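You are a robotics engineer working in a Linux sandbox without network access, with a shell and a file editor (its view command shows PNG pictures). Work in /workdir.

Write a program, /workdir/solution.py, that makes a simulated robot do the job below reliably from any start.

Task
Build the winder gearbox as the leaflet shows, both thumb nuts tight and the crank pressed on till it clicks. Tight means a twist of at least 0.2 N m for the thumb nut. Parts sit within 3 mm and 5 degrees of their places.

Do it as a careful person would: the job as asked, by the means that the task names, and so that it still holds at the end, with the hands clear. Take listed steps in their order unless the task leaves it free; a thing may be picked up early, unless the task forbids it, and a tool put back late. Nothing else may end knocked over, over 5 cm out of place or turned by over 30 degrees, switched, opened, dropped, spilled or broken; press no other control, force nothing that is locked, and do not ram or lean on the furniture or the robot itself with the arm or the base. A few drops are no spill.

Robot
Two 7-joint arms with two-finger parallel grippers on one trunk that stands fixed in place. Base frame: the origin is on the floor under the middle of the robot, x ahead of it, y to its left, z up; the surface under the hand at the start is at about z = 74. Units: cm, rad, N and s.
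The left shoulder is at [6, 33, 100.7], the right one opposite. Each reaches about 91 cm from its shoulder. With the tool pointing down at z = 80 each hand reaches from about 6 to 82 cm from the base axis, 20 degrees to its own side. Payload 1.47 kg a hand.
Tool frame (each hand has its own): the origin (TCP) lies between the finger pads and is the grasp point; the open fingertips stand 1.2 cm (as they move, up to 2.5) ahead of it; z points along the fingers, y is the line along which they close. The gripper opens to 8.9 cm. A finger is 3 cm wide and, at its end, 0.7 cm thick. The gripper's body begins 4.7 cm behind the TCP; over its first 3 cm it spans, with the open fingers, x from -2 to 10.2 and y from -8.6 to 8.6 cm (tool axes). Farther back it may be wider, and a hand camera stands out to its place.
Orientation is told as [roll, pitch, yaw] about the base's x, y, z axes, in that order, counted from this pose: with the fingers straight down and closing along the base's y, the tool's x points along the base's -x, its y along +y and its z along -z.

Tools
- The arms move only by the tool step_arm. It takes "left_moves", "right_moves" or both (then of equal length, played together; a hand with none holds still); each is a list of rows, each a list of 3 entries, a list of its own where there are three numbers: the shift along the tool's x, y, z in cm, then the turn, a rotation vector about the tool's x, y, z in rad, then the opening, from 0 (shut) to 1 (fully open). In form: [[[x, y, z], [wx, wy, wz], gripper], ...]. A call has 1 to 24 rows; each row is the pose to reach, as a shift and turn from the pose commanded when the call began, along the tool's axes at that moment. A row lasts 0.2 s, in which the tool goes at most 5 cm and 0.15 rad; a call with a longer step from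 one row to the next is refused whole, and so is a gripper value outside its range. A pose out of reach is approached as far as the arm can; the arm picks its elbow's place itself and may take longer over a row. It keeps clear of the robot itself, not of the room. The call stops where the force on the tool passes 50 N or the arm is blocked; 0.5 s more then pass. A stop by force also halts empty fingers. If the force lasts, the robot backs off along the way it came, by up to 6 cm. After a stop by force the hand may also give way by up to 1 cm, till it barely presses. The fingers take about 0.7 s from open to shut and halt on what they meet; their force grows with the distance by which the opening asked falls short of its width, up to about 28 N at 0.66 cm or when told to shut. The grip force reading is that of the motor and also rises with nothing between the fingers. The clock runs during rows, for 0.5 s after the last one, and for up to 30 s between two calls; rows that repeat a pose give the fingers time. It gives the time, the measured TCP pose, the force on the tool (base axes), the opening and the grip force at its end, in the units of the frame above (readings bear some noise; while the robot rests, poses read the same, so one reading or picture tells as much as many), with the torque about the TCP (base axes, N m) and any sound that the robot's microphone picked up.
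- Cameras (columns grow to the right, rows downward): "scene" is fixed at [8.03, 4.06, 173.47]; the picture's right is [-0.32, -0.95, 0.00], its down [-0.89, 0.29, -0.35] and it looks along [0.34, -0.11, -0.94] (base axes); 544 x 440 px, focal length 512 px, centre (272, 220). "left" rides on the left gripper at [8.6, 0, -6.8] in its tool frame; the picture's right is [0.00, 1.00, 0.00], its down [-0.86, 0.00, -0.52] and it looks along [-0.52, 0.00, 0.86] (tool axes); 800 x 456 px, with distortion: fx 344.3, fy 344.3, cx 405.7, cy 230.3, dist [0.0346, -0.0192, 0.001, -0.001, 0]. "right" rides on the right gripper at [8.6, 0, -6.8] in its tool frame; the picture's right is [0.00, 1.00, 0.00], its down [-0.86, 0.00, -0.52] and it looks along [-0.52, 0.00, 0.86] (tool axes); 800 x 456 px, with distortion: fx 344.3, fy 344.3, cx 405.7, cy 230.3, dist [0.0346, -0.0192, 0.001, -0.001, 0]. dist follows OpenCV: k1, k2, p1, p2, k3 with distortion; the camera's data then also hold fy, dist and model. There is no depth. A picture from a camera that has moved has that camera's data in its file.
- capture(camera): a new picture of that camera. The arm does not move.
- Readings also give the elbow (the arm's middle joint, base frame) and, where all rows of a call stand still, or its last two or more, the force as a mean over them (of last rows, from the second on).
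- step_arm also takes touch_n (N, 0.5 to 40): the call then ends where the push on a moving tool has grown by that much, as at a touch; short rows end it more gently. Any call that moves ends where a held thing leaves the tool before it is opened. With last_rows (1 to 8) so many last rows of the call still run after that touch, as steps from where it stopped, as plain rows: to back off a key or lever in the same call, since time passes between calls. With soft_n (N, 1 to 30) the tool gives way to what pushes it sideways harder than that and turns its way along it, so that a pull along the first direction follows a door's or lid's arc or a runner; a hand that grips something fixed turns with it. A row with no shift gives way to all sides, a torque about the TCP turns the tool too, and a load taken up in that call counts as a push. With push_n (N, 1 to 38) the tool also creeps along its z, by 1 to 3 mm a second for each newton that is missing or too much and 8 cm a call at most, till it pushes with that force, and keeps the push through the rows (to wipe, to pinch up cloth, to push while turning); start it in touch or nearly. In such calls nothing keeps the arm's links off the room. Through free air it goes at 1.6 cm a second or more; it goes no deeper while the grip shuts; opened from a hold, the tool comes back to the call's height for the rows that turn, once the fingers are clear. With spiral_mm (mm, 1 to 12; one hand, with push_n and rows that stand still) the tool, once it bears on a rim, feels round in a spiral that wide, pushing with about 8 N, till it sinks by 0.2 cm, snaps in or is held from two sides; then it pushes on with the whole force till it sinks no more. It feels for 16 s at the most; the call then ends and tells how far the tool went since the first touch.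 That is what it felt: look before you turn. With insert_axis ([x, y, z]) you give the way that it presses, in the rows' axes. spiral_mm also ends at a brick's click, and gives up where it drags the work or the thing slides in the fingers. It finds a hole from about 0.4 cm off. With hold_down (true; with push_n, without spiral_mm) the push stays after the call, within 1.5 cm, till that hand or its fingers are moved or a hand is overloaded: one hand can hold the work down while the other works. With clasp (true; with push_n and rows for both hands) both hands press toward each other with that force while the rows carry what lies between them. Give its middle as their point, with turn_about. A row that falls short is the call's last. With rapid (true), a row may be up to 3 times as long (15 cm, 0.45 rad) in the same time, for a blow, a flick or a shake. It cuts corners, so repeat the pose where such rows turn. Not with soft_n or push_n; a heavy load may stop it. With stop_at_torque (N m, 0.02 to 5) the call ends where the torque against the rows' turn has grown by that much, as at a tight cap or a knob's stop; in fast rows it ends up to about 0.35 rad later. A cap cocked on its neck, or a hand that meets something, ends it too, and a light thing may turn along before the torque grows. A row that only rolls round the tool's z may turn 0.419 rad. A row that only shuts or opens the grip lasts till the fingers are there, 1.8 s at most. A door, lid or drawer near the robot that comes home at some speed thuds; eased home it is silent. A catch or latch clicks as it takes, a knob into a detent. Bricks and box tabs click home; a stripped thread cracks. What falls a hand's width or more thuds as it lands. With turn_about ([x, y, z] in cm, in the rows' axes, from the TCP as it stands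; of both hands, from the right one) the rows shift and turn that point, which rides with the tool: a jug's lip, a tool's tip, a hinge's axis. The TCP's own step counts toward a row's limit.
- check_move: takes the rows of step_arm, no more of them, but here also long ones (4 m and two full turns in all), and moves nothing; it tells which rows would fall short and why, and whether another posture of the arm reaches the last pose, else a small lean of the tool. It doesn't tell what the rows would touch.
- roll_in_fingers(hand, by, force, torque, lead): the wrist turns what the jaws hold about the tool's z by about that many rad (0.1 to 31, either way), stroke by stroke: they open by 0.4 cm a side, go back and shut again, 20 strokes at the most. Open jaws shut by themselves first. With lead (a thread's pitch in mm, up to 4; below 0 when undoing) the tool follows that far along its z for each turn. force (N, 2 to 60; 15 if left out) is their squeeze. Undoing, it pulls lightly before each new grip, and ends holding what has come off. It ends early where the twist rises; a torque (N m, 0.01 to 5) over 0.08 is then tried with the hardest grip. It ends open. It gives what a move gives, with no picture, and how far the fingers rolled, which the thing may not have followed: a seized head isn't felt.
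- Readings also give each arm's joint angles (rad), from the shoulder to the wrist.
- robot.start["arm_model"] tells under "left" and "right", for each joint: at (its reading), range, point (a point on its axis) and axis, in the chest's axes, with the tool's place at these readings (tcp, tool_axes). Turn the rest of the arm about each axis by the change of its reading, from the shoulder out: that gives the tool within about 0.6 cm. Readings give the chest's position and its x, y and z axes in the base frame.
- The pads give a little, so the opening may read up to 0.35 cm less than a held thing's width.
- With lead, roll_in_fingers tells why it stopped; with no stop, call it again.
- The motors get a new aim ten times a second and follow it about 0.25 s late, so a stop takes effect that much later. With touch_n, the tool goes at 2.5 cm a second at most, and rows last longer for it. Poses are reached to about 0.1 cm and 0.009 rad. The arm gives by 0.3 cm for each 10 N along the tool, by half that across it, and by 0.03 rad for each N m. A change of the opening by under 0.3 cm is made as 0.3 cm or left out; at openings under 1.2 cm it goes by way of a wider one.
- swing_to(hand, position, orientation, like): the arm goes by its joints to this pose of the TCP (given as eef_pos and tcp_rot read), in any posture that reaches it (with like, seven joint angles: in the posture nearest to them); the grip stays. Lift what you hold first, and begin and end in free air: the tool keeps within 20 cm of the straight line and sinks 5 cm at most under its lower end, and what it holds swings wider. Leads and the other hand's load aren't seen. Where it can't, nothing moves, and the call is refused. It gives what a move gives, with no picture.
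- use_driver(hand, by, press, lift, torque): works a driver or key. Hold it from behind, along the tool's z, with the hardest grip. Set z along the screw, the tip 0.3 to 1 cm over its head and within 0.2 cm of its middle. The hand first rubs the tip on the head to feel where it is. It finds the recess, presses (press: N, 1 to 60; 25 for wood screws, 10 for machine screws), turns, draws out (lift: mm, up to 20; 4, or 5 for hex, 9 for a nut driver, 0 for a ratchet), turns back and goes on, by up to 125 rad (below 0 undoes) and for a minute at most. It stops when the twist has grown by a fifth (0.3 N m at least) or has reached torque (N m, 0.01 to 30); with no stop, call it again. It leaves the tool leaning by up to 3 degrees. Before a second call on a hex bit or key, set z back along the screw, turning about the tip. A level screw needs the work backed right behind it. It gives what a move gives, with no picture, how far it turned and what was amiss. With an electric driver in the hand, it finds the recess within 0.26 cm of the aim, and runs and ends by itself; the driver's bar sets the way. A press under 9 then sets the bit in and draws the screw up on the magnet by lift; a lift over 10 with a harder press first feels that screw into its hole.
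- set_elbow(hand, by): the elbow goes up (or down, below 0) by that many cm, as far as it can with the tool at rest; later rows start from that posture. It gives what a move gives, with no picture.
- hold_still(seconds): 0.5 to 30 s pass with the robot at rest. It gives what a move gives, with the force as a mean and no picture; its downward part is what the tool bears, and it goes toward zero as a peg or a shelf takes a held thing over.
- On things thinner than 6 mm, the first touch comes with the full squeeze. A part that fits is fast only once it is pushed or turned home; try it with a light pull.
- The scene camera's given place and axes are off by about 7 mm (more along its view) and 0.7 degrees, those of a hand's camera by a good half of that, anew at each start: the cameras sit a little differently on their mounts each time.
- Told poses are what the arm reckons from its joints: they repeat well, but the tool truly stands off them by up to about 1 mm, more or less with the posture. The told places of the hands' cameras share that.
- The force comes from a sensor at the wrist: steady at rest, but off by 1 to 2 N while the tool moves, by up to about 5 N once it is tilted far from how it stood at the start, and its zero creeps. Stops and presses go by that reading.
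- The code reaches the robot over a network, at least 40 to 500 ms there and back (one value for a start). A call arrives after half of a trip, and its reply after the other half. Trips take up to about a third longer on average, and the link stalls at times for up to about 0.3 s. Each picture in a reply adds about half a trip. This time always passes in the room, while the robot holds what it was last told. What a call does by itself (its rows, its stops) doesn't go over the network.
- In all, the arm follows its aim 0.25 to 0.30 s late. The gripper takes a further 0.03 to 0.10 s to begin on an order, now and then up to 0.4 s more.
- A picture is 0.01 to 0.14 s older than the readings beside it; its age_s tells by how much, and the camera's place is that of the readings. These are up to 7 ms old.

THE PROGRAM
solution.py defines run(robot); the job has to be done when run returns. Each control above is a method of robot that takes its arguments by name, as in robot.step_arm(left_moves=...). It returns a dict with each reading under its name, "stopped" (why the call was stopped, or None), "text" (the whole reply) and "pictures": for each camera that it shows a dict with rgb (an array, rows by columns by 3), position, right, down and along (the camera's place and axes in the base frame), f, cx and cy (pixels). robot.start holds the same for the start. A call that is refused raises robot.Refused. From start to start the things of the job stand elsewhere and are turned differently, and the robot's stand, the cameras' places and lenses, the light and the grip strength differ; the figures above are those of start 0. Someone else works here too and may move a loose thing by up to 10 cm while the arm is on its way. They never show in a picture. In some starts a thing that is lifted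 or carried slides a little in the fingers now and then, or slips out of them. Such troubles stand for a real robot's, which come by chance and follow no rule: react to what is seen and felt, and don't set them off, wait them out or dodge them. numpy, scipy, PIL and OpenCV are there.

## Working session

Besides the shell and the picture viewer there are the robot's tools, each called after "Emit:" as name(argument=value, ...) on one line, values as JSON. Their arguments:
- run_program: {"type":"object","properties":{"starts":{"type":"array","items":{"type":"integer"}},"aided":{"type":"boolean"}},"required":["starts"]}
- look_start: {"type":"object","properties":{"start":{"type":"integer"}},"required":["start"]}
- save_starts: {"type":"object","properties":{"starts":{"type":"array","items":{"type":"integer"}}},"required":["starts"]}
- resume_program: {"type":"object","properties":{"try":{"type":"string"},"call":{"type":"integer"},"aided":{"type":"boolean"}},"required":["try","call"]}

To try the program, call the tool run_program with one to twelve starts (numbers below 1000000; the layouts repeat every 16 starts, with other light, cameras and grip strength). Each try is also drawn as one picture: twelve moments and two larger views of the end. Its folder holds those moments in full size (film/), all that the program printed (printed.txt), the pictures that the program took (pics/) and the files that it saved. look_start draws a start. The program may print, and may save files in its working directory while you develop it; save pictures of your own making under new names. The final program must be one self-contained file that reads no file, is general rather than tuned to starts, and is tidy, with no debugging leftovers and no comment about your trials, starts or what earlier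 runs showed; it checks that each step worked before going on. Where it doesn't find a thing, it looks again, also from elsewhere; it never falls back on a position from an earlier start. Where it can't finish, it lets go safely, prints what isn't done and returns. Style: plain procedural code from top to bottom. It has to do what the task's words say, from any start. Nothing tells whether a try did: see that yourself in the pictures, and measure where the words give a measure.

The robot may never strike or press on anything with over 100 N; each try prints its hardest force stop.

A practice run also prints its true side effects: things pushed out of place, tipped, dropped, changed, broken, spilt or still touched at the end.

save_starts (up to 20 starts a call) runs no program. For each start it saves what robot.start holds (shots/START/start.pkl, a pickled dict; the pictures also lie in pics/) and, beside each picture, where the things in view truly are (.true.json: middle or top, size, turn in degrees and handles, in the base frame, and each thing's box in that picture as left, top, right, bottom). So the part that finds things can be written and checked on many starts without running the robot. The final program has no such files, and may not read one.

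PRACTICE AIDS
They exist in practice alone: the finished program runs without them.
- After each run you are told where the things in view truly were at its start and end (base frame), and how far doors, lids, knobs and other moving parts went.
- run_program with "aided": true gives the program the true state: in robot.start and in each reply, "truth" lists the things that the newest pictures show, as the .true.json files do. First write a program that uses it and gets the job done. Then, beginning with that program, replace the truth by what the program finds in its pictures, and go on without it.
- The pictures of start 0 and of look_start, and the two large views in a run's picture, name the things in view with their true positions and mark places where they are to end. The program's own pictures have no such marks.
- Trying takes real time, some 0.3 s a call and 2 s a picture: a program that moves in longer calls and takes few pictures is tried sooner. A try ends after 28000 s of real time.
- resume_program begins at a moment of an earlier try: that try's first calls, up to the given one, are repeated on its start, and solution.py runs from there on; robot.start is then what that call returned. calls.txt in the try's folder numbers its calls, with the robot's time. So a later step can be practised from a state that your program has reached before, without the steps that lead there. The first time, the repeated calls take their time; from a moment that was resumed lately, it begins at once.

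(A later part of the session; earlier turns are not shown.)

```bash
cd /workdir; cat src/40_arm.py src/45_room.py src/50_moves.py
```

```text
# ---------------------------------------------------------------------------------------------
# The arms' kinematics. Postures come in batches: one row of seven joint angles each.
# ---------------------------------------------------------------------------------------------

HANDS = ("left", "right")
OTHER = {"left": "right", "right": "left"}
SIDE = {"left": 1.0, "right": -1.0}
state = {}


def load_arms(start):
    state["arms"] = {}
    for hand in HANDS:
        told, chest = start["arm_model"][hand], np.array(start["chest position"])
        axes = np.array([unit(a) for a in told["axis"]])
        state["arms"][hand] = {
            "at": np.array(told["at"]), "range": np.array(told["range"]).T, "axes": axes,
            "points": np.array(told["point"]) + chest, "skews": np.array([np.cross(np.eye(3), a) for a in axes]),
            "tool": frame(told["tcp"] + chest, Rotation.from_matrix(np.array(told["tool_axes"]).T).as_matrix())}


def shoulder(hand):
    return state["arms"][hand]["points"][0]


def forward(hand, postures):
    """The joints' axes and points, and the tool's pose, for each posture."""
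    arm = state["arms"][hand]
    change = np.atleast_2d(postures) - arm["at"]
    R, t = np.tile(np.eye(3), (len(change), 1, 1)), np.zeros((len(change), 3))
    axes, points = [], []
    for axis, point, K, angle in zip(arm["axes"], arm["points"], arm["skews"], change.T[:, :, None, None]):
        axes.append(R @ axis)
        points.append(R @ point + t)
        R = R @ (np.eye(3) + np.sin(angle) * K + (1 - np.cos(angle)) * (K @ K))
        t = points[-1] - R @ point
    tools = np.tile(np.eye(4), (len(change), 1, 1))
    tools[:, :3, :3], tools[:, :3, 3] = R @ arm["tool"][:3, :3], R @ arm["tool"][:3, 3] + t
    return np.stack(axes, 1), np.stack(points, 1), tools


def solve(hand, goals, postures, swivels=None, rounds=25):
    """Postures near the given ones that reach the goals, and which of them do. A swivel is the slope
    of the elbow's axis: 0 with the elbow upright, above 0 with the elbow leaning to the right."""
    low, high = state["arms"][hand]["range"]
    goals, q = np.reshape(goals, (-1, 4, 4)), np.array(np.atleast_2d(postures), float)
    for _ in range(rounds):
        axes, points, tools = forward(hand, q)
        twist = Rotation.from_matrix(goals[:, :3, :3] @ tools[:, :3, :3].transpose(0, 2, 1)).as_rotvec()
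        miss = np.c_[(goals[:, :3, 3] - tools[:, :3, 3]) / 30, twist]
        J = np.concatenate([np.cross(axes, tools[:, None, :3, 3] - points) / 30, axes], 2)
        if swivels is not None:
            miss = np.c_[miss, swivels - axes[:, 3, 2]]
            J = np.concatenate([J, np.cross(axes, axes[:, 3:4])[:, :, 2:] * (np.arange(7) < 3)[:, None]], 2)
        if np.abs(miss).max() < 1e-4:
            break
        step = (J @ np.linalg.solve(J.transpose(0, 2, 1) @ J + 1e-3 * np.eye(J.shape[2]), miss[:, :, None]))[:, :, 0]
        q += step / np.maximum(np.abs(step).max(1, keepdims=True) / 0.4, 1)
        q[:, 3] = np.maximum(q[:, 3], 0.3)
    q[:, 6] = wrap(q[:, 6])
    inside = ((q > low + 0.08) & (q < high - 0.08)).all(1) & (q[:, 3] > 0.62)
    return q, inside & (np.abs(miss).max(1) < 2e-3)


def postures_for(hand, goals, swivels):
    """Elbow-up postures for the goals, and which of the goals can be reached."""
    goals = np.reshape(goals, (-1, 4, 4))
    arm = goals[:, :3, 3] - 17 * goals[:, :3, 2] - shoulder(hand)
    way = np.arctan2(arm[:, 1], arm[:, 0])
    far = np.clip((np.hypot(arm[:, 0], arm[:, 1]) - 40) / 30, -0.6, 1)
    upright = np.einsum("nij,nj->ni", np.array([turn_between(-z, UP) for z in goals[:, :3, 2]]), goals[:, :3, 0])
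    spin = wrap(np.arctan2(upright[:, 1], upright[:, 0]) - way)
    guess = np.c_[-SIDE[hand] * way, 0.1 + 0.8 * far, 0 * way, 2.3 - 1.2 * far, 0 * way, 0.9 + 0 * way, SIDE[hand] * spin]
    q, _ = solve(hand, goals, guess, np.zeros(len(goals)), 12)
    return solve(hand, goals, q, np.broadcast_to(swivels, len(goals)))
# ---------------------------------------------------------------------------------------------
# The room as a map of heights, and what of the robot would touch it
# ---------------------------------------------------------------------------------------------

MAP_CORNER, MAP_CELL, MAP_SIZE = np.array([5.0, -75.0]), 0.25, (440, 560)
MAP_X, MAP_Y = np.meshgrid(*[MAP_CORNER[k] + MAP_CELL * np.arange(MAP_SIZE[k]) for k in (0, 1)], indexing="ij")


def cells(points):
    index = np.round((points[..., :2] - MAP_CORNER) / MAP_CELL).astype(int)
    return np.clip(index[..., 0], 0, MAP_SIZE[0] - 1), np.clip(index[..., 1], 0, MAP_SIZE[1] - 1)


def footprint(points):
    hull = cv2.convexHull(np.round((points[:, :2] - MAP_CORNER) / MAP_CELL * 16)[:, ::-1].astype(np.int32))
    return cv2.fillConvexPoly(np.zeros(MAP_SIZE, np.uint8), hull, 1, cv2.LINE_8, 4)


def widened(image, by):
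    size = 2 * int(round(by / MAP_CELL)) + 1
    return cv2.dilate(image, cv2.getStructuringElement(cv2.MORPH_ELLIPSE if by < 2.5 else cv2.MORPH_RECT, (size, size)))


def room_without(*left_out, clutter=True):
    """The heights of all that stands on the table, but for the parts given."""
    heights = np.maximum(state["tall"], state["clutter"] * clutter).astype(np.float32)
    shapes = [(part["pose"], BULK[part["kind"]]) for part in state["parts"]
              if part["pose"] is not None and not any(part is p for p in left_out)]
    if "base" in state:
        shapes.append((state["base"], [SOLE, BLOCK] + STUDS))
    for T, pieces in shapes:
        for piece in pieces:
            points = apply(T, piece)
            heights = np.maximum(heights, footprint(points) * np.float32(points[:, 2].max()))
    return {0: heights}


def heights_at(room, points, margin):
    if margin not in room:
        room[margin] = widened(room[0], margin)
    return room[margin][cells(points)]


def gripper_points(width):
    """Points on the gripper's skin in the tool frame."""
    points = []
    for number, (low, high) in enumerate(gripper_boxes(width)):
        counts = np.ceil((high - low) / (0.75 if number in (0, 5) else 1.7)).astype(int) + 1
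        grid = np.stack(np.meshgrid(*[np.linspace(*span) for span in zip(low, high, counts)]), -1).reshape(-1, 3)
        points.append(grid[(np.isclose(grid, low) | np.isclose(grid, high)).any(1)])
    return np.vstack(points)


def tools_clear(room, tools, points, margin, gap=0.12):
    """Which tool poses keep these points of the tool frame off the table, the wall and all things."""
    placed = points @ tools[:, :3, :3].transpose(0, 2, 1) + tools[:, None, :3, 3]
    floor = np.maximum(heights_at(room, placed, margin) + margin, TABLE_Z + gap)
    return ((placed[..., 2] > floor) & (placed[..., 1] > state["wall"] + 1.0 + margin)).all(1)


def arm_balls(hand, postures):
    """Balls that hold the arm from its elbow to its flange and, the last three, the gripper; and their radii."""
    axes, points, tools = forward(hand, postures)
    elbow, wrist, flange = points[:, 3], points[:, 5], points[:, 6]
    out, forearm = SIDE[hand] * axes[:, 3], -SIDE[hand] * axes[:, 4]
    balls = [elbow, elbow + 9 * out, wrist - 26 * forearm + 6 * out, wrist - 18 * forearm, wrist - 9 * forearm,
             wrist, wrist + 6.5 * SIDE[hand] * axes[:, 5], flange - 7 * tools[:, :3, 2], flange]
    balls += [tools[:, :3] @ point for point in ([0, 0, -9, 1], [8.8, 0, -8.3, 1], [0, 0, -1.5, 1])]
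    return np.stack(balls, 1), np.array([6.5, 5.5, 5.5, 5.5, 5.5, 5.0, 4.8, 5.0, 4.5, 6.5, 3.0, 5.0])


def arm_clearance(room, hand, postures, other=None):
    """How far each posture keeps the arm from the room and from the other arm, parked or in the posture given."""
    balls, radii = arm_balls(hand, postures)
    others = arm_balls(OTHER[hand], state["parked"][OTHER[hand]] if other is None else other)[0]
    apart = (np.linalg.norm(balls[:, :, None] - others[:, None], axis=3) - radii).min(2)
    free = np.minimum(balls[..., 2] - np.maximum(heights_at(room, balls, 5.0), TABLE_Z), balls[..., 1] - state["wall"])
    return np.minimum((apart - radii).min(1), (free - radii)[:, :-3].min(1))


def gap_to_gripper(points, width):
    """The least distance of points of the tool frame from the gripper."""
    low, high = gripper_boxes(width).transpose(1, 0, 2)
    points = np.reshape(points, (-1, 1, 3))
    return np.linalg.norm(np.maximum(np.maximum(low - points, points - high), 0), axis=2).min()
# ---------------------------------------------------------------------------------------------
# Moving
# ---------------------------------------------------------------------------------------------

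OPEN = 8.9
SWIVELS = {"left": (0.0, 0.2, -0.2, 0.4, -0.4), "right": (-0.1, -0.25, -0.4, -0.55, 0.1, 0.3)}
PARKED = {"left": frame((33, 40, 104), tool_axes(-np.pi / 2)), "right": frame((33, -33, 104), tool_axes(np.pi / 2))}


class Trouble(Exception):
    """A step did not work; another attempt may."""


class Refusal(Trouble):
    """The robot would not make a move."""


def call(control, hand, aim, /, **arguments):
    """Runs a control that moves one hand and keeps track of its commanded pose, which is known more
    finely than its joints read. Returns why the call stopped, if it did."""
    try:
        state["now"] = getattr(state["robot"], control)(**arguments)
    except state["robot"].Refused as refusal:
        raise Refusal(f"{control} was refused: {refusal}")
    stopped, before = state["now"]["stopped"], state["aim"][hand]
    if stopped and "touch_n" in arguments:
        way = aim[:3, 3] - before[:3, 3]
        share = (tool(hand)[:3, 3] - before[:3, 3]) @ way / max(way @ way, 1e-6)
        aim = frame(before[:3, 3] + share * way, before[:3, :3] @ turn(share * rotvec_of(before[:3, :3].T @ aim[:3, :3])))
    elif "push_n" in arguments:
        aim = backed(aim, (aim[:3, 3] - tool(hand)[:3, 3]) @ aim[:3, 2])
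    known = not stopped or "touch_n" in arguments
    state["aim"][hand] = aim if known and np.linalg.norm(aim[:3, 3] - tool(hand)[:3, 3]) < 0.8 else tool(hand)
    for holder in [h for h in state["held"] if opening(h) < 0.5]:
        part = state["held"].pop(holder)["part"]
        part["last seen"] = tool(holder)[:3, 3]
        raise Trouble(f"the {part['kind']} has slipped out of the fingers")
    return stopped


def reading(hand, name):
    return np.array(state["now"][f"{hand}_{name}"], float)


def tool(hand):
    return frame(reading(hand, "eef_pos"), Rotation.from_euler("xyz", reading(hand, "tcp_rot")).as_matrix() @ FINGERS_DOWN)


def joints(hand):
    return reading(hand, "joint angles")


def opening(hand):
    return float(reading(hand, "grip_width"))


def backed(T, by):
    return shifted(T, -by * T[:3, 2])


def play(hand, poses, **guards):
    """One row for each pose. Returns why it stopped, if it did."""
    grip = float(np.clip((state["asked"][hand] + 0.05) / 8.95, 0, 1)) if state["asked"][hand] else 0.0
    steps = [inverse(state["aim"][hand]) @ T for T in poses]
    rows = [[T[:3, 3].tolist(), rotvec_of(T[:3, :3]).tolist(), grip] for T in steps]
    return call("step_arm", hand, poses[-1], **{hand + "_moves": rows}, **guards)


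def rest(hand, rows=1, **guards):
    return play(hand, [state["aim"][hand]] * rows, **guards)


def set_fingers(hand, width):
    state["asked"][hand] = width
    rest(hand)


def glide(hand, goal, pace=3.0, **guards):
    """Goes straight to a pose, by about pace cm a row. Returns why it stopped, if it did."""
    start = state["aim"][hand]
    way = inverse(start) @ goal
    shift, twist = way[:3, 3], rotvec_of(way[:3, :3])
    count = int(np.clip(np.ceil(max(np.linalg.norm(shift) / pace, np.linalg.norm(twist) / 0.1)), 1, 24))
    return play(hand, [start @ frame(shift * k / count, turn(twist * k / count)) for k in range(1, count + 1)], **guards)


def rise(hand, by):
    glide(hand, shifted(state["aim"][hand], UP * by), 2.0)


def pick_postures(room, hand, goals):
    """For each goal a posture that keeps the arm clear, and which goals have one."""
    goals = np.reshape(goals, (-1, 4, 4))
    postures, found = np.zeros((len(goals), 7)), np.zeros(len(goals), bool)
    wanted = np.linalg.norm(goals[:, :3, 3] - 17 * goals[:, :3, 2] - shoulder(hand), axis=1) < 78
    for margin, swivel in [(m, s) for m in (3.0, 1.2) for s in SWIVELS[hand]]:
        todo = np.flatnonzero(wanted & ~found)
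        if len(todo):
            postures[todo], reached = postures_for(hand, goals[todo], swivel)
            found[todo] = reached & (arm_clearance(room, hand, postures[todo]) > margin)
    return postures, found


def way_clear(room, hand, start, end, points):
    postures = np.linspace(start, end, 30)
    tools = forward(hand, postures)[2]
    clearance = arm_clearance(room, hand, postures, joints(OTHER[hand]))
    away = np.linalg.norm(tools[:, None, :3, 3] - tools[[0, -1], :3, 3], axis=2).min(1)
    return (clearance.min() > min(1.0, clearance[[0, -1]].min() - 0.05) and tools_clear(room, tools[away > 0.7], points, 0.25).all()
            and tools_clear(room, tools[away > 4], points, 1.5, 1.5).all())


def plan_route(room, hand, start, end, points):
    """The postures to swing through: the end alone, or one or two higher ones before it."""
    if way_clear(room, hand, start, end, points):
        return [end]
    seeds = np.repeat(np.linspace(start, end, 3), 3, 0)
    axes, _, tools = forward(hand, seeds)
    goals = [shifted(T, rise * (UP + 0.4 * unit(([40, 10 * SIDE[hand], 0] - T[:3, 3]) * [1, 1, 0])))
             for T, rise in zip(tools, (4, 10, 18) * 3)]
    stops = [start, end] + [np.array([0.45, 0.15, 0, 1.55, 0, 1.45, q[6]]) for q in (start, end)]
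    for swivels in (axes[:, 3, 2], axes[:, 3, 2] + 0.3 * SIDE[hand]):
        postures, reached = solve(hand, goals, seeds, swivels)
        stops += list(postures[reached])
    between = range(2, len(stops))
    routes = [(0, a, 1) for a in between] + [(0, a, b, 1) for a in between for b in between if a != b]
    legs = {}
    for route in sorted(routes, key=lambda r: (np.linalg.norm(np.diff([stops[k] for k in r], axis=0), axis=1) + 0.7).sum()):
        for a, b in zip(route, route[1:]):
            if (a, b) not in legs:
                legs[a, b] = way_clear(room, hand, stops[a], stops[b], points)
            if not legs[a, b]:
                break
        else:
            return [stops[k] for k in route[1:]]
    raise Trouble(f"the {hand} hand has no clear way")


def swing(hand, goal, posture, halvings=3):
    """Goes by the joints to a pose; by halves where the way is long or is refused."""
    start = joints(hand)
    if np.abs(posture - start).max() < 2.8:
        angles = Rotation.from_matrix(goal[:3, :3] @ FINGERS_DOWN).as_euler("xyz")
        try:
            stopped = call("swing_to", hand, goal, hand=hand, position=goal[:3, 3].tolist(), orientation=angles.tolist(),
                           like=posture.tolist())
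        except Refusal:
            if halvings == 0:
                raise
        else:
            if stopped:
                raise Trouble(f"the {hand} hand was stopped on its way")
            return
    middle = (start + posture) / 2
    swing(hand, forward(hand, middle)[2][0], middle, max(halvings - 1, 0))
    swing(hand, goal, posture, max(halvings - 1, 0))


def load_of(hand):
    """Points of what the hand holds, in the tool frame."""
    held = state["held"].get(hand)
    return apply(held["pose"], body_of(held["part"]["kind"])[::3]) if held else np.zeros((0, 3))


def travel(hand, goal, posture=None):
    """Swings the hand to a pose by a way that is clear."""
    room = room_without()
    if posture is None:
        postures, found = pick_postures(room, hand, goal)
        if not found[0]:
            raise Trouble(f"the {hand} hand cannot reach its goal")
        posture = postures[0]
    route = plan_route(room, hand, joints(hand), posture, np.vstack([gripper_points(opening(hand)), load_of(hand)]))
    for posture, T in zip(route, list(forward(hand, route)[2][:-1]) + [goal]):
        swing(hand, T, posture)


def park(hand):
    if np.linalg.norm(tool(hand)[:3, 3] - PARKED[hand][:3, 3]) > 3:
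        travel(hand, PARKED[hand], state["parked"][hand])


def look(hand):
    """A picture by the hand's camera, whose told place also gives the tool's pose more finely than its reading."""
    picture = state["robot"].capture(camera=hand)["pictures"][hand]
    view = make_view(picture, state["correction"][hand], state["balance"][hand], tool(hand), opening(hand))
    state["mounts"][hand].append(inverse(tool(hand)) @ view["told"])
    view["tool"] = view["told"] @ inverse(mean_pose(state["mounts"][hand]))
    return view
```

```bash
cd /workdir; cat src/55_survey.py; cat src/70_fitting.py
```

```text
# ---------------------------------------------------------------------------------------------
# Looking over the table
# ---------------------------------------------------------------------------------------------

COUNTS = {"plate": 1, "double gear": 1, "crank gear": 1, "crank": 1, "spool pinion": 1,
          "bearing": 6, "thumb nut": 2, "spacer": 2}
LOOKOUTS = {"right": [(48, -33, np.pi / 2), (33, -12, -0.1), (35, -15, -np.pi / 2), (58, -15, -np.pi / 2)],
            "left": [(42, 42, -np.pi / 2), (62, 30, -np.pi / 2), (33, 12, 0.1), (42, 8, np.pi / 2)]}
CLOSER_LOOKS = [(66, -33), (40, -38), (33, -15), (60, -10), (82, -35), (35, 15), (55, 12), (45, 35), (68, 25), (82, 18)]


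def tour(hand):
    """Pictures of the table from high up."""
    views = []
    park(OTHER[hand])
    for x, y, yaw in LOOKOUTS[hand]:
        travel(hand, frame((x, y, 104), tool_axes(yaw)))
        views.append(look(hand))
    return views


def look_around(hand, point, count, distance=13.0, spread=0.0):
    """Pictures of a point from poses that are as unlike one another as the arm can manage."""
    outward = cross(unit((point - shoulder(hand)) * [1, 1, 0]), UP)
    leans = [0 * UP] + [turn(UP * way) @ outward * size for size in (0.35, 0.65) for way in (0, 1.2, -1.2)]
    goals = np.array([frame(point, tool_axes(yaw, lean)) @ frame((0, aside, -distance - 8 * np.linalg.norm(lean)))
                      for lean in leans for yaw in np.pi / 2 + np.arange(8) * np.pi / 4 for aside in (-spread, spread)])
    room = room_without()
    goals = goals[tools_clear(room, goals, gripper_points(opening(hand)), 2.0, 10.0)]
    postures, found = pick_postures(room, hand, goals)
    goals, postures, chosen, views = goals[found], postures[found], [0], []
    if len(goals) == 0:
        return views
    while len(chosen) < min(count, len(goals)):
        likeness = np.einsum("nij,mij->nm", goals[:, :3, :3], goals[chosen, :3, :3]).max(1)
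        likeness += 0.02 * (-1) ** len(chosen) * np.einsum("ni,ni->n", goals[:, :3, 1], goals[:, :3, 3] - point)
        chosen.append(np.argmin(likeness + 4 * goals[:, 2, 2] * (len(chosen) == 1)))
    park(OTHER[hand])
    for k in sorted(chosen, key=lambda k: postures[k, 6] * np.sign(-joints(hand)[6])):
        travel(hand, goals[k], postures[k])
        views.append(look(hand))
    return views


def map_room(views):
    """Where the table is bare and where the wall runs. Large things at the back are leaflets that lean back."""
    ground = np.stack([MAP_X, MAP_Y, np.full(MAP_SIZE, TABLE_Z)], -1)
    bare = np.zeros(MAP_SIZE, np.uint8)
    for view in views:
        pixels = project(view, ground)
        bare |= (in_picture(view, pixels) & ((ground - view["pose"][:3, 3]) @ view["pose"][:3, 2] > 1)
                 & (sample(widened(hidden_mask(view), 2.0), pixels) == 0)
                 & (sample(cv2.blur(colour_map(view, "green"), (3, 3)), pixels) > 0.6))
    _, labels, stats, _ = cv2.connectedComponentsWithStats(cv2.morphologyEx(bare, cv2.MORPH_OPEN, np.ones((5, 5))))
    bare = labels == 1 + np.argmax(stats[1:, cv2.CC_STAT_AREA])
    edge = np.percentile(MAP_Y[0, bare[bare.sum(1) > 80].argmax(1)], 30)
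    front = np.percentile(MAP_X[bare[:, bare.sum(0) > 40].argmax(0), 0], 30)
    table = (MAP_Y > edge) & (MAP_X > front)
    sheets = cv2.morphologyEx((table & ~bare & (MAP_X > front + 33)).astype(np.uint8), cv2.MORPH_OPEN, np.ones((57, 57)))
    behind = np.cumsum(np.maximum.accumulate(sheets, 0), 0) * MAP_CELL
    tall = np.where(behind > 0, TABLE_Z + np.minimum(1.0 + 1.6 * behind, 28), 0).astype(np.float32)
    state.update(wall=edge - 1.5, bare=bare, table=table, tall=tall)


def free_place_test():
    """Tells for places whether a loose part not yet known may be there."""
    known = [middle_of(p["kind"], p["pose"]) for p in state["parts"] if p["pose"] is not None]

    def allowed(places):
        spots = cells(places)
        local = np.abs(apply(inverse(state["base"]), places))
        free = state["table"][spots] & (state["tall"][spots] == 0) & ((local[:, 0] > 11.3) | (local[:, 1] > 4.8))
        for middle in known:
            free &= np.linalg.norm((places - middle)[:, :2], axis=1) > 2.0
        return free
    return allowed


def lost_parts():
    held = [h["part"] for h in state["held"].values()]
    return [p for p in state["parts"] if p["pose"] is None and not any(p is h for h in held)]


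def list_parts(views):
    """Gives a pose to each lost part that the views show."""
    for kind in COUNTS:
        missing = [p for p in lost_parts() if p["kind"] == kind]
        if missing and views:
            known = [(p["pose"], BULK[p["kind"]]) for p in state["parts"] if p["placed"]]
            masked = [dict(view, maps=dict(view["maps"], fingers=hidden_mask(view, known))) for view in views]
            for part, (T, score) in zip(missing, find_parts(masked, kind, len(missing), free_place_test())):
                if score > 0.5:
                    part["pose"] = T


def map_clutter():
    """All else that covers the table is taken to be low things, which the fingers should avoid."""
    other = (state["table"] & ~state["bare"]).astype(np.uint8)
    shapes = [apply(p["pose"], body_of(p["kind"])) for p in state["parts"] if p["pose"] is not None]
    for points in shapes + [apply(state["base"], SOLE)]:
        other[widened(footprint(points), 1.0) > 0] = 0
    state["clutter"] = cv2.morphologyEx(other, cv2.MORPH_OPEN, np.ones((5, 5))) * np.float32(TABLE_Z + 2.1)


def survey():
    views = {hand: tour(hand) for hand in ("right", "left")}
    for hand in HANDS:
        state["balance"][hand] = white_balance(views[hand])
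        for view in views[hand]:
            view["rgb"] *= np.float32(state["balance"][hand])
    map_room(views["left"] + views["right"])
    bases = [T for T in map(spot_base, views["left"] + views["right"]) if T is not None]
    for hand, x, y in [("left", 48, 5), ("right", 48, -15), ("right", 66, -15), ("right", 35, -15), ("left", 62, 15)]:
        if not bases:
            bases = [T for T in map(spot_base, look_around(hand, np.array([x, y, TABLE_Z]), 2, 22)) if T is not None]
    if not bases:
        raise Trouble("the base is not to be seen")
    state["base"] = bases[0]
    for hand in HANDS:
        for distance in (14, 17, 21):
            views[hand] += look_around(hand, apply(state["base"], [0, DOT_SIDE / 2, BLOCK_TOP]), 4, distance, 6.0)
            found = calibrate(views[hand])
            if found:
                break
        else:
            raise Trouble(f"the {hand} camera does not find the base")
        state["correction"][hand], state["base by"][hand] = found
        for view in views[hand]:
            view.update(pose=view["told"] @ state["correction"][hand], maps={})
    state["base"] = state["base by"]["right"]
    map_room(views["left"] + views["right"])
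    list_parts(views["left"] + views["right"])
    search()
    map_clutter()


def review(view):
    """Forgets the places of loose parts that this view shows to be bare table, and looks for lost parts in it."""
    for part in state["parts"]:
        if part["pose"] is not None and not part["placed"]:
            points = apply(part["pose"], inner_points(part["kind"]))
            pixels, depth = project(view, points), (points - view["pose"][:3, 3]) @ view["pose"][:3, 2]
            if depth.min() > 3 and (in_picture(view, pixels) * sample(colour_map(view, "green"), pixels[None])[0]).mean() > 0.6:
                part.update({"pose": None, "last seen": points.mean(0)})
    list_parts([view])


def search():
    """Looks for each loose part whose place is not known: where it was last seen, then all over the table."""
    for part in lost_parts():
        if "last seen" in part:
            point, views = np.append(part.pop("last seen")[:2], TABLE_Z), []
            for hand in sorted(HANDS, key=lambda h: np.linalg.norm(point - shoulder(h))):
                for count in (1, 3):
                    if part["pose"] is None:
                        views += look_around(hand, point, count, 20.0)
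                        list_parts(views)
    if lost_parts():
        views = tour("right") + tour("left")
        for view in views:
            review(view)
        list_parts(views)
    for x, y in CLOSER_LOOKS:
        if lost_parts():
            list_parts(look_around("left" if y > 0 else "right", np.array([x, y, TABLE_Z]), 2, 20.0))


def begin(robot):
    nothing = np.zeros(MAP_SIZE, np.float32)
    state.update({"robot": robot, "now": robot.start, "tall": nothing, "clutter": nothing, "base by": {}, "held": {},
                  "parts": [{"kind": kind, "pose": None, "placed": False, "misses": 0}
                            for kind in COUNTS for _ in range(COUNTS[kind])],
                  "asked": dict.fromkeys(HANDS, OPEN), "balance": dict.fromkeys(HANDS, 1.0),
                  "correction": dict.fromkeys(HANDS, np.eye(4)), "mounts": {hand: [] for hand in HANDS}})
    load_arms(robot.start)
    state["aim"] = {hand: tool(hand) for hand in HANDS}
    state["parked"] = {hand: postures_for(hand, PARKED[hand], SWIVELS[hand][0])[0][0] for hand in HANDS}
    balls, radii = arm_balls("right", joints("right"))
    state["wall"] = min(-50.0, (balls[0, :, 1] - radii).min() - 0.5, tool("right")[1, 3] - 12)
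# ---------------------------------------------------------------------------------------------
# Fitting the parts
# ---------------------------------------------------------------------------------------------

SHAFTS = (SEAT_PITCH, 0.0, -SEAT_PITCH)
SHAFT_TOPS = (7.45, 7.45, 9.3)
# The leaflet's steps: the part, its place (along the base and up), and the height at which it first meets others.
STEPS = ([("bearing", x, 1.5, BLOCK_TOP) for x in SHAFTS] + [(gear, x, 1.4, 2.6) for gear, x in zip(GEARS, SHAFTS)]
         + [("spacer", side * STUD_PITCH, BLOCK_TOP, STUD_TOP) for side in (1, -1)] + [("plate", 0.0, 6.0, STUD_TOP)]
         + [("bearing", x, 6.4, top) for x, top in zip(SHAFTS, SHAFT_TOPS)]
         + [("thumb nut", side * STUD_PITCH, 6.9, STUD_TOP) for side in (1, -1)] + [("crank", -SEAT_PITCH, 8.1, 9.3)])
ABOVE_ALL = 10.4


def see_base(hand, view):
    """Measures the base's pose anew; it stands loose and may have slid."""
    blockers = [(p["pose"], BULK[p["kind"]]) for p in state["parts"] if p["placed"]]
    if hand in state["held"]:
        blockers.append((view["tool"] @ state["held"][hand]["pose"], BULK[state["held"][hand]["part"]["kind"]]))
    old = state["base by"][hand]
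    T, share, _ = fit_pose([view], "base", old, (0.2, 0.2, 0, 0, 0, 0.01), (10, 5, 2, 2), blockers=blockers)
    if share < 0.55:
        raise Trouble("the base is not where it was")
    move_base(T @ inverse(old))


def move_base(change):
    state["base"] = change @ state["base"]
    for hand in HANDS:
        state["base by"][hand] = change @ state["base by"][hand]
    for part in state["parts"]:
        if part["placed"]:
            part["pose"] = change @ part["pose"]


def bring_over(hand, place, entry):
    """Carries the held part to just above the height at which it enters, lined up by a picture.
    Returns the tool's pose with the part in its place."""
    held = state["held"][hand]
    goals, postures = fitting_poses(hand, held["part"]["kind"], place)
    cameras = (inverse(state["base"]) @ goals @ [8.6, 0, 0, 1])[:, 0]
    k = np.argmin(np.abs(cameras) + 0.1 * np.abs(postures - joints(hand)).max(1))
    high = shifted(goal_for(hand, state["base by"][hand] @ frame(place), goals[k]), UP * (ABOVE_ALL - place[2]))
    travel(hand, high, solve(hand, high, postures[k], forward(hand, postures[k])[0][:, 3, 2])[0][0])
    view = look(hand)
    see_held(hand, view)
    see_base(hand, view)
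    goal = goal_for(hand, state["base by"][hand] @ frame(place), goals[k])
    glide(hand, shifted(goal, UP * (ABOVE_ALL - place[2])))
    lower(hand, goal[2, 3] + entry - place[2] + 0.35, 0.45)
    return goal


def wiggle(hand, radius, twist, force):
    """Presses down lightly while the hand goes twice round a small circle and twists to and fro."""
    start = state["aim"][hand]
    axis = apply(start, state["held"][hand]["pose"][:3, 3] if hand in state["held"] else np.zeros(3))
    sizes = np.minimum(np.minimum(np.arange(1, 25) / 4, np.arange(23, -1, -1) / 2), 1)
    play(hand, [shifted(turned(start, turn(UP * twist * size * np.sin(0.4 * k)), axis), radius * size * level(0.62 * k))
                for k, size in enumerate(sizes)], push_n=force)


def work_in(hand, goal, short, slack, twist):
    """Lowers the held part till it is so far short of its place, and works it in where it meets a rim."""
    for radius in (0.14, 0.24, 0.34, None):
        if lower(hand, goal[2, 3] + short, force=3) < slack:
            return
        if radius:
            wiggle(hand, radius, twist, 3.5)
            if tool(hand)[2, 3] - goal[2, 3] - short < slack:
                return
    raise Trouble(f"the {state['held'][hand]['part']['kind']} does not go in")


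def feel_top(hand, x, top, width, force=0):
    """Sets the fingertips on a fitted part and presses it home. Returns how much higher its top is than it should be."""
    rise(hand, TABLE_Z + top + 1.2 + fingertip(width) - state["aim"][hand][2, 3])
    set_fingers(hand, width)
    axes = tool_axes(yaw_and_lean(state["aim"][hand][:3, :3])[0])
    goal = frame(apply(state["base by"][hand], (x, 0, top + fingertip(width))), axes)
    glide(hand, shifted(goal, 0.8 * UP))
    lower(hand, goal[2, 3] - 0.4, force=3)
    for radius in (0.15, 0.3, 0.45):
        if force and tool(hand)[2, 3] - goal[2, 3] > 0.1:
            wiggle(hand, radius, 0, force)
    return tool(hand)[2, 3] - goal[2, 3]


def fit(hand, kind, place, entry):
    goal = bring_over(hand, place, entry)
    if kind == "bearing":
        work_in(hand, goal, 0.3, 0.3, 0)
    else:
        work_in(hand, goal, -0.3, 0.5, {"spacer": 0, "plate": 0.015}.get(kind, 0.15))
    part = let_go(hand, state["base"] @ frame(place))
    part["placed"] = True
    if kind == "bearing":
        feel_top(hand, place[0], place[2] + 0.8, 1.35, 5)
    elif kind in GEARS:
        feel_top(hand, place[0], place[2] + height_of(kind), 0)
    rise(hand, TABLE_Z + ABOVE_ALL + 3 - state["aim"][hand][2, 3])
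```

```bash
cd /workdir; cat src/60_fetching.py
```

```text
# ---------------------------------------------------------------------------------------------
# Taking a part, and getting it upright into a hand that can fit it
# ---------------------------------------------------------------------------------------------

# From above: the part's width between the fingers, and the fingertips' height over its underside.
TOP_GRIPS = {"bearing": (2.6, 0.24), "thumb nut": (2.7, 0.3), "spacer": (1.6, 2.0), "spool pinion": (1.4, 3.2),
             "double gear": (0.97, 4.7), "crank gear": (0.97, 4.9), "plate": (4.4, 0.15), "crank": (2.0, 0.5)}
# A part that lies: its width between the fingers, and the point between them.
SIDE_GRIPS = {"spacer": (1.6, (0, 0, 0.2)), "spool pinion": (2.7, (0, 0, 1.1)), "double gear": (5.15, (0, 0, 1.7)),
              "crank gear": (5.15, (0, 0, 2.95)), "crank": (1.44, (4.2, 0, 3.9))}
PLAY, HOVER, MEETING_BACK, CARRY_Z = 1.3, 11.0, 10.0, TABLE_Z + 8.5


def lies(kind, T):
    return kind == "crank" or T[2, 2] < 0.45


def top_grip(kind, spin, pitch=0.0):
    """The tool's pose in the part's frame: turned by spin about its axis, and pitched about the closing line."""
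    width, tips = TOP_GRIPS[kind]
    aside = np.clip(2.6 * pitch, -0.9, 0.9) if kind in ("bearing", "thumb nut") else 0.0
    dip = (1.5 - abs(aside)) * np.sin(abs(pitch))
    rise = tips + 0.5 * dip if kind in GEARS else max(tips, 0.15 + dip)
    return frame(rise * UP, tool_axes(spin) @ turn([0, pitch, 0])) @ frame((aside, 0, -fingertip(width)))


def grip_choices(kind, T):
    """The ways to take a part that rests at T, as (tool pose, width, whether it is then held ready to fit)."""
    if lies(kind, T):
        width, point = SIDE_GRIPS[kind]
        middle, choices = apply(T, point), []
        floor = apply(T, body_of(kind))[:, 2].min()
        for pitch in (0, 0.25, -0.25, 0.5, -0.5):
            for yaw in heading(T[:3, 2]) + np.array([0, np.pi]):
                axes = tool_axes(yaw) @ turn([0, pitch, 0])
                depth = min(1.1, (middle[2] - max(floor, TABLE_Z) - 0.2 - 1.5 * abs(np.sin(pitch))) / np.cos(pitch))
                if depth > 0.35:
                    choices.append((backed(frame(middle, axes), fingertip(width) - depth), width, False))
        return choices
    spins = (0, np.pi) if kind == "plate" else np.arange(24) * np.pi / 12
    grips = [(T @ top_grip(kind, spin, pitch), TOP_GRIPS[kind][0], pitch == 0) for spin in spins
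             for pitch in (0, 0.15, -0.15, 0.3, -0.3, 0.45, -0.45, 0.6, -0.6, 0.8, -0.8)]
    return [grip for grip in grips if grip[0][2, 2] < -0.55]


def reachable(room, hand, goals, widths, margin, back=HOVER):
    """Which goals the hand can go to along its fingers, and for those the posture at the beginning of that way."""
    good = np.ones(len(goals), bool)
    for width, by in [(w, 0) for w in widths] + [(widths[-1], back * k / 3) for k in (1, 2, 3)]:
        good[good] = tools_clear(room, goals[good] @ frame((0, 0, -by)), gripper_points(width), margin, 0.05)
    postures = np.zeros((len(goals), 7))
    if good.any():
        low, found = pick_postures(room, hand, goals[good])
        high, also = solve(hand, goals[good] @ frame((0, 0, -back)), low, forward(hand, low)[0][:, 3, 2])
        postures[good] = high
        good[good] = found & also & (arm_clearance(room, hand, high) > 1.0)
    return good, postures


def fitting_poses(hand, kind, place):
    """The tool's poses with a part, held from above, in its place (base frame), and postures above them."""
    spins = (0.0,) if kind == "crank" else (0.0, np.pi)
    goals = np.array([state["base by"][hand] @ frame(place) @ top_grip(kind, spin) for spin in spins])
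    room = {0: np.maximum(state["tall"], state["clutter"])}
    good, postures = reachable(room, hand, goals, [OPEN / 2], 0.5, 9.0)
    return goals[good], postures[good]


def grip_options(part, fitters):
    """All ways to take a part that are in reach and clear, the best first, as (hand, tool pose, width, posture,
    what must follow)."""
    kind = part["kind"]
    choices = grip_choices(kind, part["pose"])
    goals, width = np.array([c[0] for c in choices]), choices[0][1]
    options = {}
    for doubt, (clutter, margin) in enumerate([(True, 1.25), (True, 0.5), (False, 0.5), (False, 0.25)]):
        room = room_without(part, clutter=clutter)
        for hand in HANDS:
            good, postures = reachable(room, hand, goals, [width, width + PLAY], margin)
            for k in np.flatnonzero(good):
                if choices[k][2] and hand in fitters:
                    sequel = "fit"
                else:
                    sequel = "hand over" if lies(kind, part["pose"]) and OTHER[hand] in fitters else "put down"
                cost = ({"fit": 0, "hand over": 0, "put down": 12}[sequel] + 2.0 * doubt + 5 * np.arccos(min(1, -goals[k, 2, 2]))
                        + 0.25 * np.abs(postures[k] - joints(hand)).max() + 0.5 * abs(abs(postures[k, 6]) - 1.5)
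                        + 0.04 * np.linalg.norm(goals[k, :3, 3] - shoulder(hand)))
                options.setdefault((hand, k), (cost, hand, goals[k], width, postures[k], sequel))
        if any(option[-1] != "put down" for option in options.values()):
            break
    return sorted(options.values(), key=lambda option: option[0])


def grip_point(kind, sideways):
    return np.array(SIDE_GRIPS[kind][1] if sideways else TOP_GRIPS[kind][1] * UP, float)


def carried_along(kind, grip, old, new, sideways):
    """The grip that was planned on a part at pose old, for the part at pose new."""
    if sideways:
        change = turn(UP * wrap(heading(new[:3, 2]) - heading(old[:3, 2])))
    elif kind in ("plate", "crank"):
        change = new[:3, :3] @ old[:3, :3].T
    else:
        change = turn_between(old[:3, 2], new[:3, 2])
    point = grip_point(kind, sideways)
    return shifted(turned(grip, change, apply(old, point)), apply(new, point) - apply(old, point))


def check_place(part, views):
    """Makes sure that a loose part is where it was, and measures its pose anew."""
    kind, old = part["kind"], part["pose"]
    T, share = refine(views, kind, old, 0.4)
    found = share > 0.5 and refine(views[-1:], kind, T, 0.05)[1] > 0.45
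    part.update({"pose": T if found else None, "last seen": middle_of(kind, old)})
    review(views[-1])
    if not found or part["pose"] is None:
        raise Trouble(f"the {kind} is not where it was")


def grasp(hand, part, T, width, **about):
    """Shuts the fingers on a part at pose T and notes how it sits in them."""
    kind = part["kind"]
    set_fingers(hand, 0)
    found = opening(hand)
    if not -0.45 < found - width < 0.25:
        set_fingers(hand, min(OPEN, max(found, width) + PLAY))
        raise Trouble(f"the fingers met {found:.1f} cm where the {kind} has {width:.1f}")
    pose = inverse(mean_pose([state["aim"][hand], tool(hand)])) @ T
    point = apply(pose, grip_point(kind, about["sideways"]))
    pose = turned(pose, turn_between(pose[:3, 2], unit(pose[:3, 2] * [1, 0, 1])), point)
    if kind == "plate":
        pose = turned(pose, turn_between(pose[:3, 0], unit(pose[:3, 0] * [1, 0, 1])), point)
    state["held"][hand] = dict(about, part=part, pose=shifted(pose, [0, -point[1], 0]), width=found, tries=0)
    part["pose"] = None


def lift_clear(hand):
    """Raises what the hand holds above all that may stand on the table."""
    lowest = apply(state["aim"][hand], load_of(hand))[:, 2].min()
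    if lowest < CARRY_Z:
        rise(hand, CARRY_Z - lowest)


def pick_up(part, hand, grip, width, posture, sequel):
    kind, planned = part["kind"], part["pose"]
    sideways = lies(kind, planned)
    park(OTHER[hand])
    set_fingers(hand, width + PLAY)
    travel(hand, backed(grip, HOVER), posture)
    views = [look(hand)]
    check_place(part, views)
    near = min(fingertip(width) - apply(inverse(grip) @ planned, body_of(kind))[:, 2].min() + 1.5, HOVER - 2)
    if glide(hand, backed(carried_along(kind, grip, planned, part["pose"], sideways), near)):
        raise Trouble(f"the hand was stopped above the {kind}")
    views.append(look(hand))
    check_place(part, views)
    T = part["pose"]
    grip = carried_along(kind, grip, planned, T, sideways)
    glide(hand, backed(grip, near - 1.0))
    if glide(hand, grip, 0.25, touch_n=3.5):
        raise Trouble(f"the fingers met something at the {kind}")
    grasp(hand, part, T, width, sideways=sideways, sequel=sequel, rest=T, sure=T[2, 2] > 0.999)
    lift_clear(hand)


def fit_in_view(view, kind, T, doubt, reaches, pivot, blockers=()):
    """Fits a part, its teeth too, with the doubts along the tool's axes."""
    phases = np.arange(0, 2 * np.pi / TEETH[kind] - 0.01, np.pi / 24) if kind in TEETH else [0.0]
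    fits = [fit_pose([view], kind, T @ frame(axes=turn(UP * phase)), doubt, reaches, view["tool"][:3, :3], pivot, blockers)
            for phase in phases]
    return max(fits, key=lambda fit: fit[1])[:2]


def see_held(hand, view):
    """Measures how the part sits in the fingers: as it was taken, unless the picture clearly shows otherwise."""
    held = state["held"][hand]
    kind, guess = held["part"]["kind"], view["tool"] @ held["pose"]
    pivot = apply(guess, grip_point(kind, held["sideways"]))
    spin = 0.1 if kind in TEETH else 0.002
    twists = (spin, 0.03) if held["sideways"] else (0.002, spin)
    T, share = fit_in_view(view, kind, guess, (0.2, 0.1, 0.003, twists[0], 0.001, twists[1]), (5, 3, 2), pivot)
    slid, fits = fit_in_view(view, kind, guess, (0.5, 0.1, 0.5, twists[0], 0.15, twists[1]), (14, 9, 5, 3, 2), pivot)
    moved = np.linalg.norm(apply(slid @ inverse(T), pivot) - pivot) > 0.3 or angle_between(slid[:3, 2], T[:3, 2]) > 0.06
    if fits > share - 0.03 and (moved or share < 0.4 or not held["sure"]):
        T, share = slid, fits
    if share < 0.4:
        raise Trouble(f"the {kind} does not sit in the fingers as it should")
    held["pose"] = inverse(view["tool"]) @ T


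def lower(hand, z, pace=0.12, force=4):
    """Goes straight down to a height of the TCP, or till it touches. Returns how far it is still above."""
    glide(hand, shifted(state["aim"][hand], UP * (z - state["aim"][hand][2, 3])), pace, touch_n=force)
    return tool(hand)[2, 3] - z


def let_go(hand, T):
    held = state["held"].pop(hand)
    held["part"]["pose"] = T
    set_fingers(hand, min(OPEN, opening(hand) + PLAY))
    return held["part"]


def goal_for(hand, target, nominal):
    """The tool's pose that puts the held part at the target, with the tool turned much as in nominal."""
    held = state["held"][hand]
    axes = turn_between(nominal[:3, :3] @ held["pose"][:3, 2], target[:3, 2]) @ nominal[:3, :3]
    if held["part"]["kind"] in ("plate", "crank"):
        off = np.arcsin(cross(axes @ held["pose"][:3, 0], target[:3, 0]) @ target[:3, 2])
        axes = turn(target[:3, 2] * off * np.sign(axes @ held["pose"][:3, 0] @ target[:3, 0])) @ axes
    return frame(target[:3, 3] - axes @ held["pose"][:3, 3], axes)


def free_spots(radius):
    """Places on the bare table with so much room around them, the handiest for both arms first."""
    free = (state["bare"] & (room_without()[0] == 0)).astype(np.uint8)
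    room = cv2.distanceTransform(free, cv2.DIST_L2, 5)[::12, ::12] * MAP_CELL
    spots = np.stack([MAP_X, MAP_Y, np.full(MAP_SIZE, TABLE_Z)], -1)[::12, ::12][room > radius]
    cost = np.linalg.norm(spots - [42, 0, TABLE_Z], axis=1) - 3 * np.minimum(room[room > radius] - radius, 3)
    return spots[np.argsort(cost)]


def put_down(hand, fitters):
    """Sets the held part on a free place from which it can be taken better, standing if it is held from above."""
    held = state["held"][hand]
    part, kind = held["part"], held["part"]["kind"]
    axes = held["rest"][:3, :3] if held["sideways"] else np.eye(3)
    body = body_of(kind) @ axes.T
    middle = np.append((body.min(0) + body.max(0))[:2] / 2, body[:, 2].min())
    rests = np.array([frame(axes=turn(UP * spin)) @ frame(-middle, axes) for spin in np.arange(12) * np.pi / 6])
    room = room_without()
    for spot in free_spots(min(np.linalg.norm((body - middle)[:, :2], axis=1).max() + 2.0, 6.0))[:40]:
        targets = frame(spot) @ rests
        goals = targets @ inverse(held["pose"])
        good, postures = reachable(room, hand, goals, [held["width"] + PLAY], 0.5)
        good &= tools_clear(room, goals, load_of(hand), 1.0, -0.1)
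        if good.any():
            k = np.argmin(np.abs(postures - joints(hand)).max(1) + 99 * ~good)
            options = grip_options(dict(part, pose=targets[k]), fitters) if fitters else [(0, "fit")]
            if options and options[0][-1] != "put down":
                break
    else:
        raise Trouble(f"there is no free place for the {kind}")
    travel(hand, backed(goals[k], HOVER), postures[k])
    glide(hand, shifted(goals[k], 3 * UP))
    try:
        see_held(hand, look(hand))
    except Trouble:
        held["sure"] = False
    goal = goal_for(hand, targets[k], goals[k])
    glide(hand, shifted(goal, 2 * UP))
    lower(hand, goal[2, 3] + 0.5, 0.3, 3)
    lower(hand, goal[2, 3] - 0.8, 0.07, 2)
    let_go(hand, targets[k])
    glide(hand, backed(state["aim"][hand], 2.5), 0.6)
    glide(hand, backed(state["aim"][hand], HOVER - 2.5))


def meetings(giver):
    """Ways in which the other hand can take the held part along its axis, as (the giver's pose and posture,
    the taker's pose and its posture before it), the best first."""
    held, taker = state["held"][giver], OTHER[giver]
    kind = held["part"]["kind"]
    width, room, found = TOP_GRIPS[kind][0], room_without(), []
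    grips = []
    for spin in [0.0] if kind == "crank" else heading(held["pose"][1, :2]) + np.pi / 2 + np.arange(4) * np.pi / 2:
        grip = top_grip(kind, spin)
        gap = min(gap_to_gripper(apply(held["pose"] @ backed(grip, by), gripper_points(width + PLAY)), held["width"] + more)
                  for by in (0, 1.5) for more in (0, PLAY))
        if gap > 0.1:
            grips.append(grip)
    along = -held["pose"][:3, 2]
    middle, across = unit(UP + along), unit(along - UP)
    inner = np.array([middle, across, cross(middle, across)])
    poses = []
    for way, tip in [(w, t) for w in (0, 0.5, -0.5) for t in (0, 0.3, -0.3)]:
        side = level(SIDE[giver] * np.pi / 2 + way)
        outer = turn(tip * cross(UP, side)) @ np.array([-UP, side, cross(-UP, side)]).T
        poses += [frame((x, y, z), outer @ inner) for x in (34, 42, 50) for y in (-10, 0, 10) for z in (85, 89, 94)]
    poses = np.array(poses)
    poses = poses[tools_clear(room, poses, np.vstack([gripper_points(held["width"] + PLAY), load_of(giver)]), 1.5, 2.0)]
    postures, good = pick_postures(room, giver, poses)
    poses, postures = poses[good], postures[good]
    for grip in grips:
        goals = poses @ held["pose"] @ grip
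        good, before = reachable(room, taker, goals, [width + PLAY], 1.5, MEETING_BACK)
        good &= arm_clearance(room, taker, before, postures) > 0.5
        for k in np.flatnonzero(good):
            cost = (0.25 * poses[k, 2, 3] + np.abs(postures[k, 4:]).sum() / 3 + np.abs(before[k, 4:]).sum() / 3
                    + 3 * (heights_at(room, poses[k, :3, 3], 3.0) > 0))
            found.append((cost, poses[k], postures[k], goals[k], before[k]))
    return [meeting[1:] for meeting in sorted(found, key=lambda meeting: meeting[0])]


def hand_over(giver, fitters):
    """Gives a part that is held sideways to the other hand, which takes it along its axis."""
    held, taker = state["held"][giver], OTHER[giver]
    part, kind = held["part"], held["part"]["kind"]
    width, point = TOP_GRIPS[kind][0], grip_point(kind, False)
    see_held(giver, look(giver))
    options = meetings(giver)
    if not options:
        raise Trouble(f"the hands cannot meet over the {kind}")
    pose, posture, grip, before = options[0]
    park(taker)
    set_fingers(taker, width + PLAY)
    travel(giver, pose, posture)
    old = pose @ held["pose"]
    see_held(giver, look(giver))
    planned = pose @ held["pose"]
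    grip = carried_along(kind, grip, old, planned, False)
    travel(taker, backed(grip, MEETING_BACK), before)
    glide(taker, backed(grip, height_of(kind) - point[2] + 1.5))
    view = look(taker)
    fingers = [(pose, box_corners(gripper_boxes(held["width"])[:11]))]
    T, share = fit_in_view(view, kind, planned, (0.3, 0.3, 0.1, 0.02, 0.02, 0.1 if kind in TEETH else 0.02), (8, 4, 2, 2),
                           apply(planned, point), fingers)
    if share < 0.4:
        raise Trouble(f"the {taker} camera does not find the {kind} in the other hand")
    grip = carried_along(kind, grip, planned, T, False)
    glide(taker, backed(grip, height_of(kind) - point[2] + 0.6))
    if glide(taker, grip, 0.2, touch_n=3.5) and np.linalg.norm(tool(taker)[:3, 3] - grip[:3, 3]) > 0.3:
        raise Trouble(f"the fingers met something at the {kind}")
    grasp(taker, part, T, width, sideways=False, sequel="fit" if taker in fitters else "put down", sure=False)
    let_go(giver, None)
    glide(giver, backed(state["aim"][giver], 9), 1.0)
    park(giver)


def fetch(kind, place):
    """Gets a part of this kind upright into a hand that can fit it in this place, and returns that hand."""
    fitters = [hand for hand in HANDS if len(fitting_poses(hand, kind, place)[0])]
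    if not fitters:
        raise Trouble(f"no hand reaches the place of the {kind}")
    for _ in range(5):
        if not state["held"]:
            search()
            loose = [p for p in state["parts"] if p["kind"] == kind and not p["placed"] and p["pose"] is not None]
            for part in sorted(loose, key=lambda p: (p["misses"], np.linalg.norm(p["pose"][:3, 3] - state["base"][:3, 3]))):
                options = grip_options(part, fitters)
                if options:
                    part["misses"] += 1
                    pick_up(part, *options[min(len(options) - 1, (part["misses"] - 1) ** 2)][1:])
                    part["misses"] = 0
                    break
            else:
                raise Trouble(f"no {kind} is to be had")
        (hand, held), = state["held"].items()
        held["tries"] += 1
        if held["sequel"] == "fit" and held["tries"] <= 3:
            return hand
        if held["sequel"] == "hand over" and held["tries"] <= 2:
            hand_over(hand, fitters)
        else:
            put_down(hand, fitters)
    raise Trouble(f"the {kind} could not be got upright into a hand")
```

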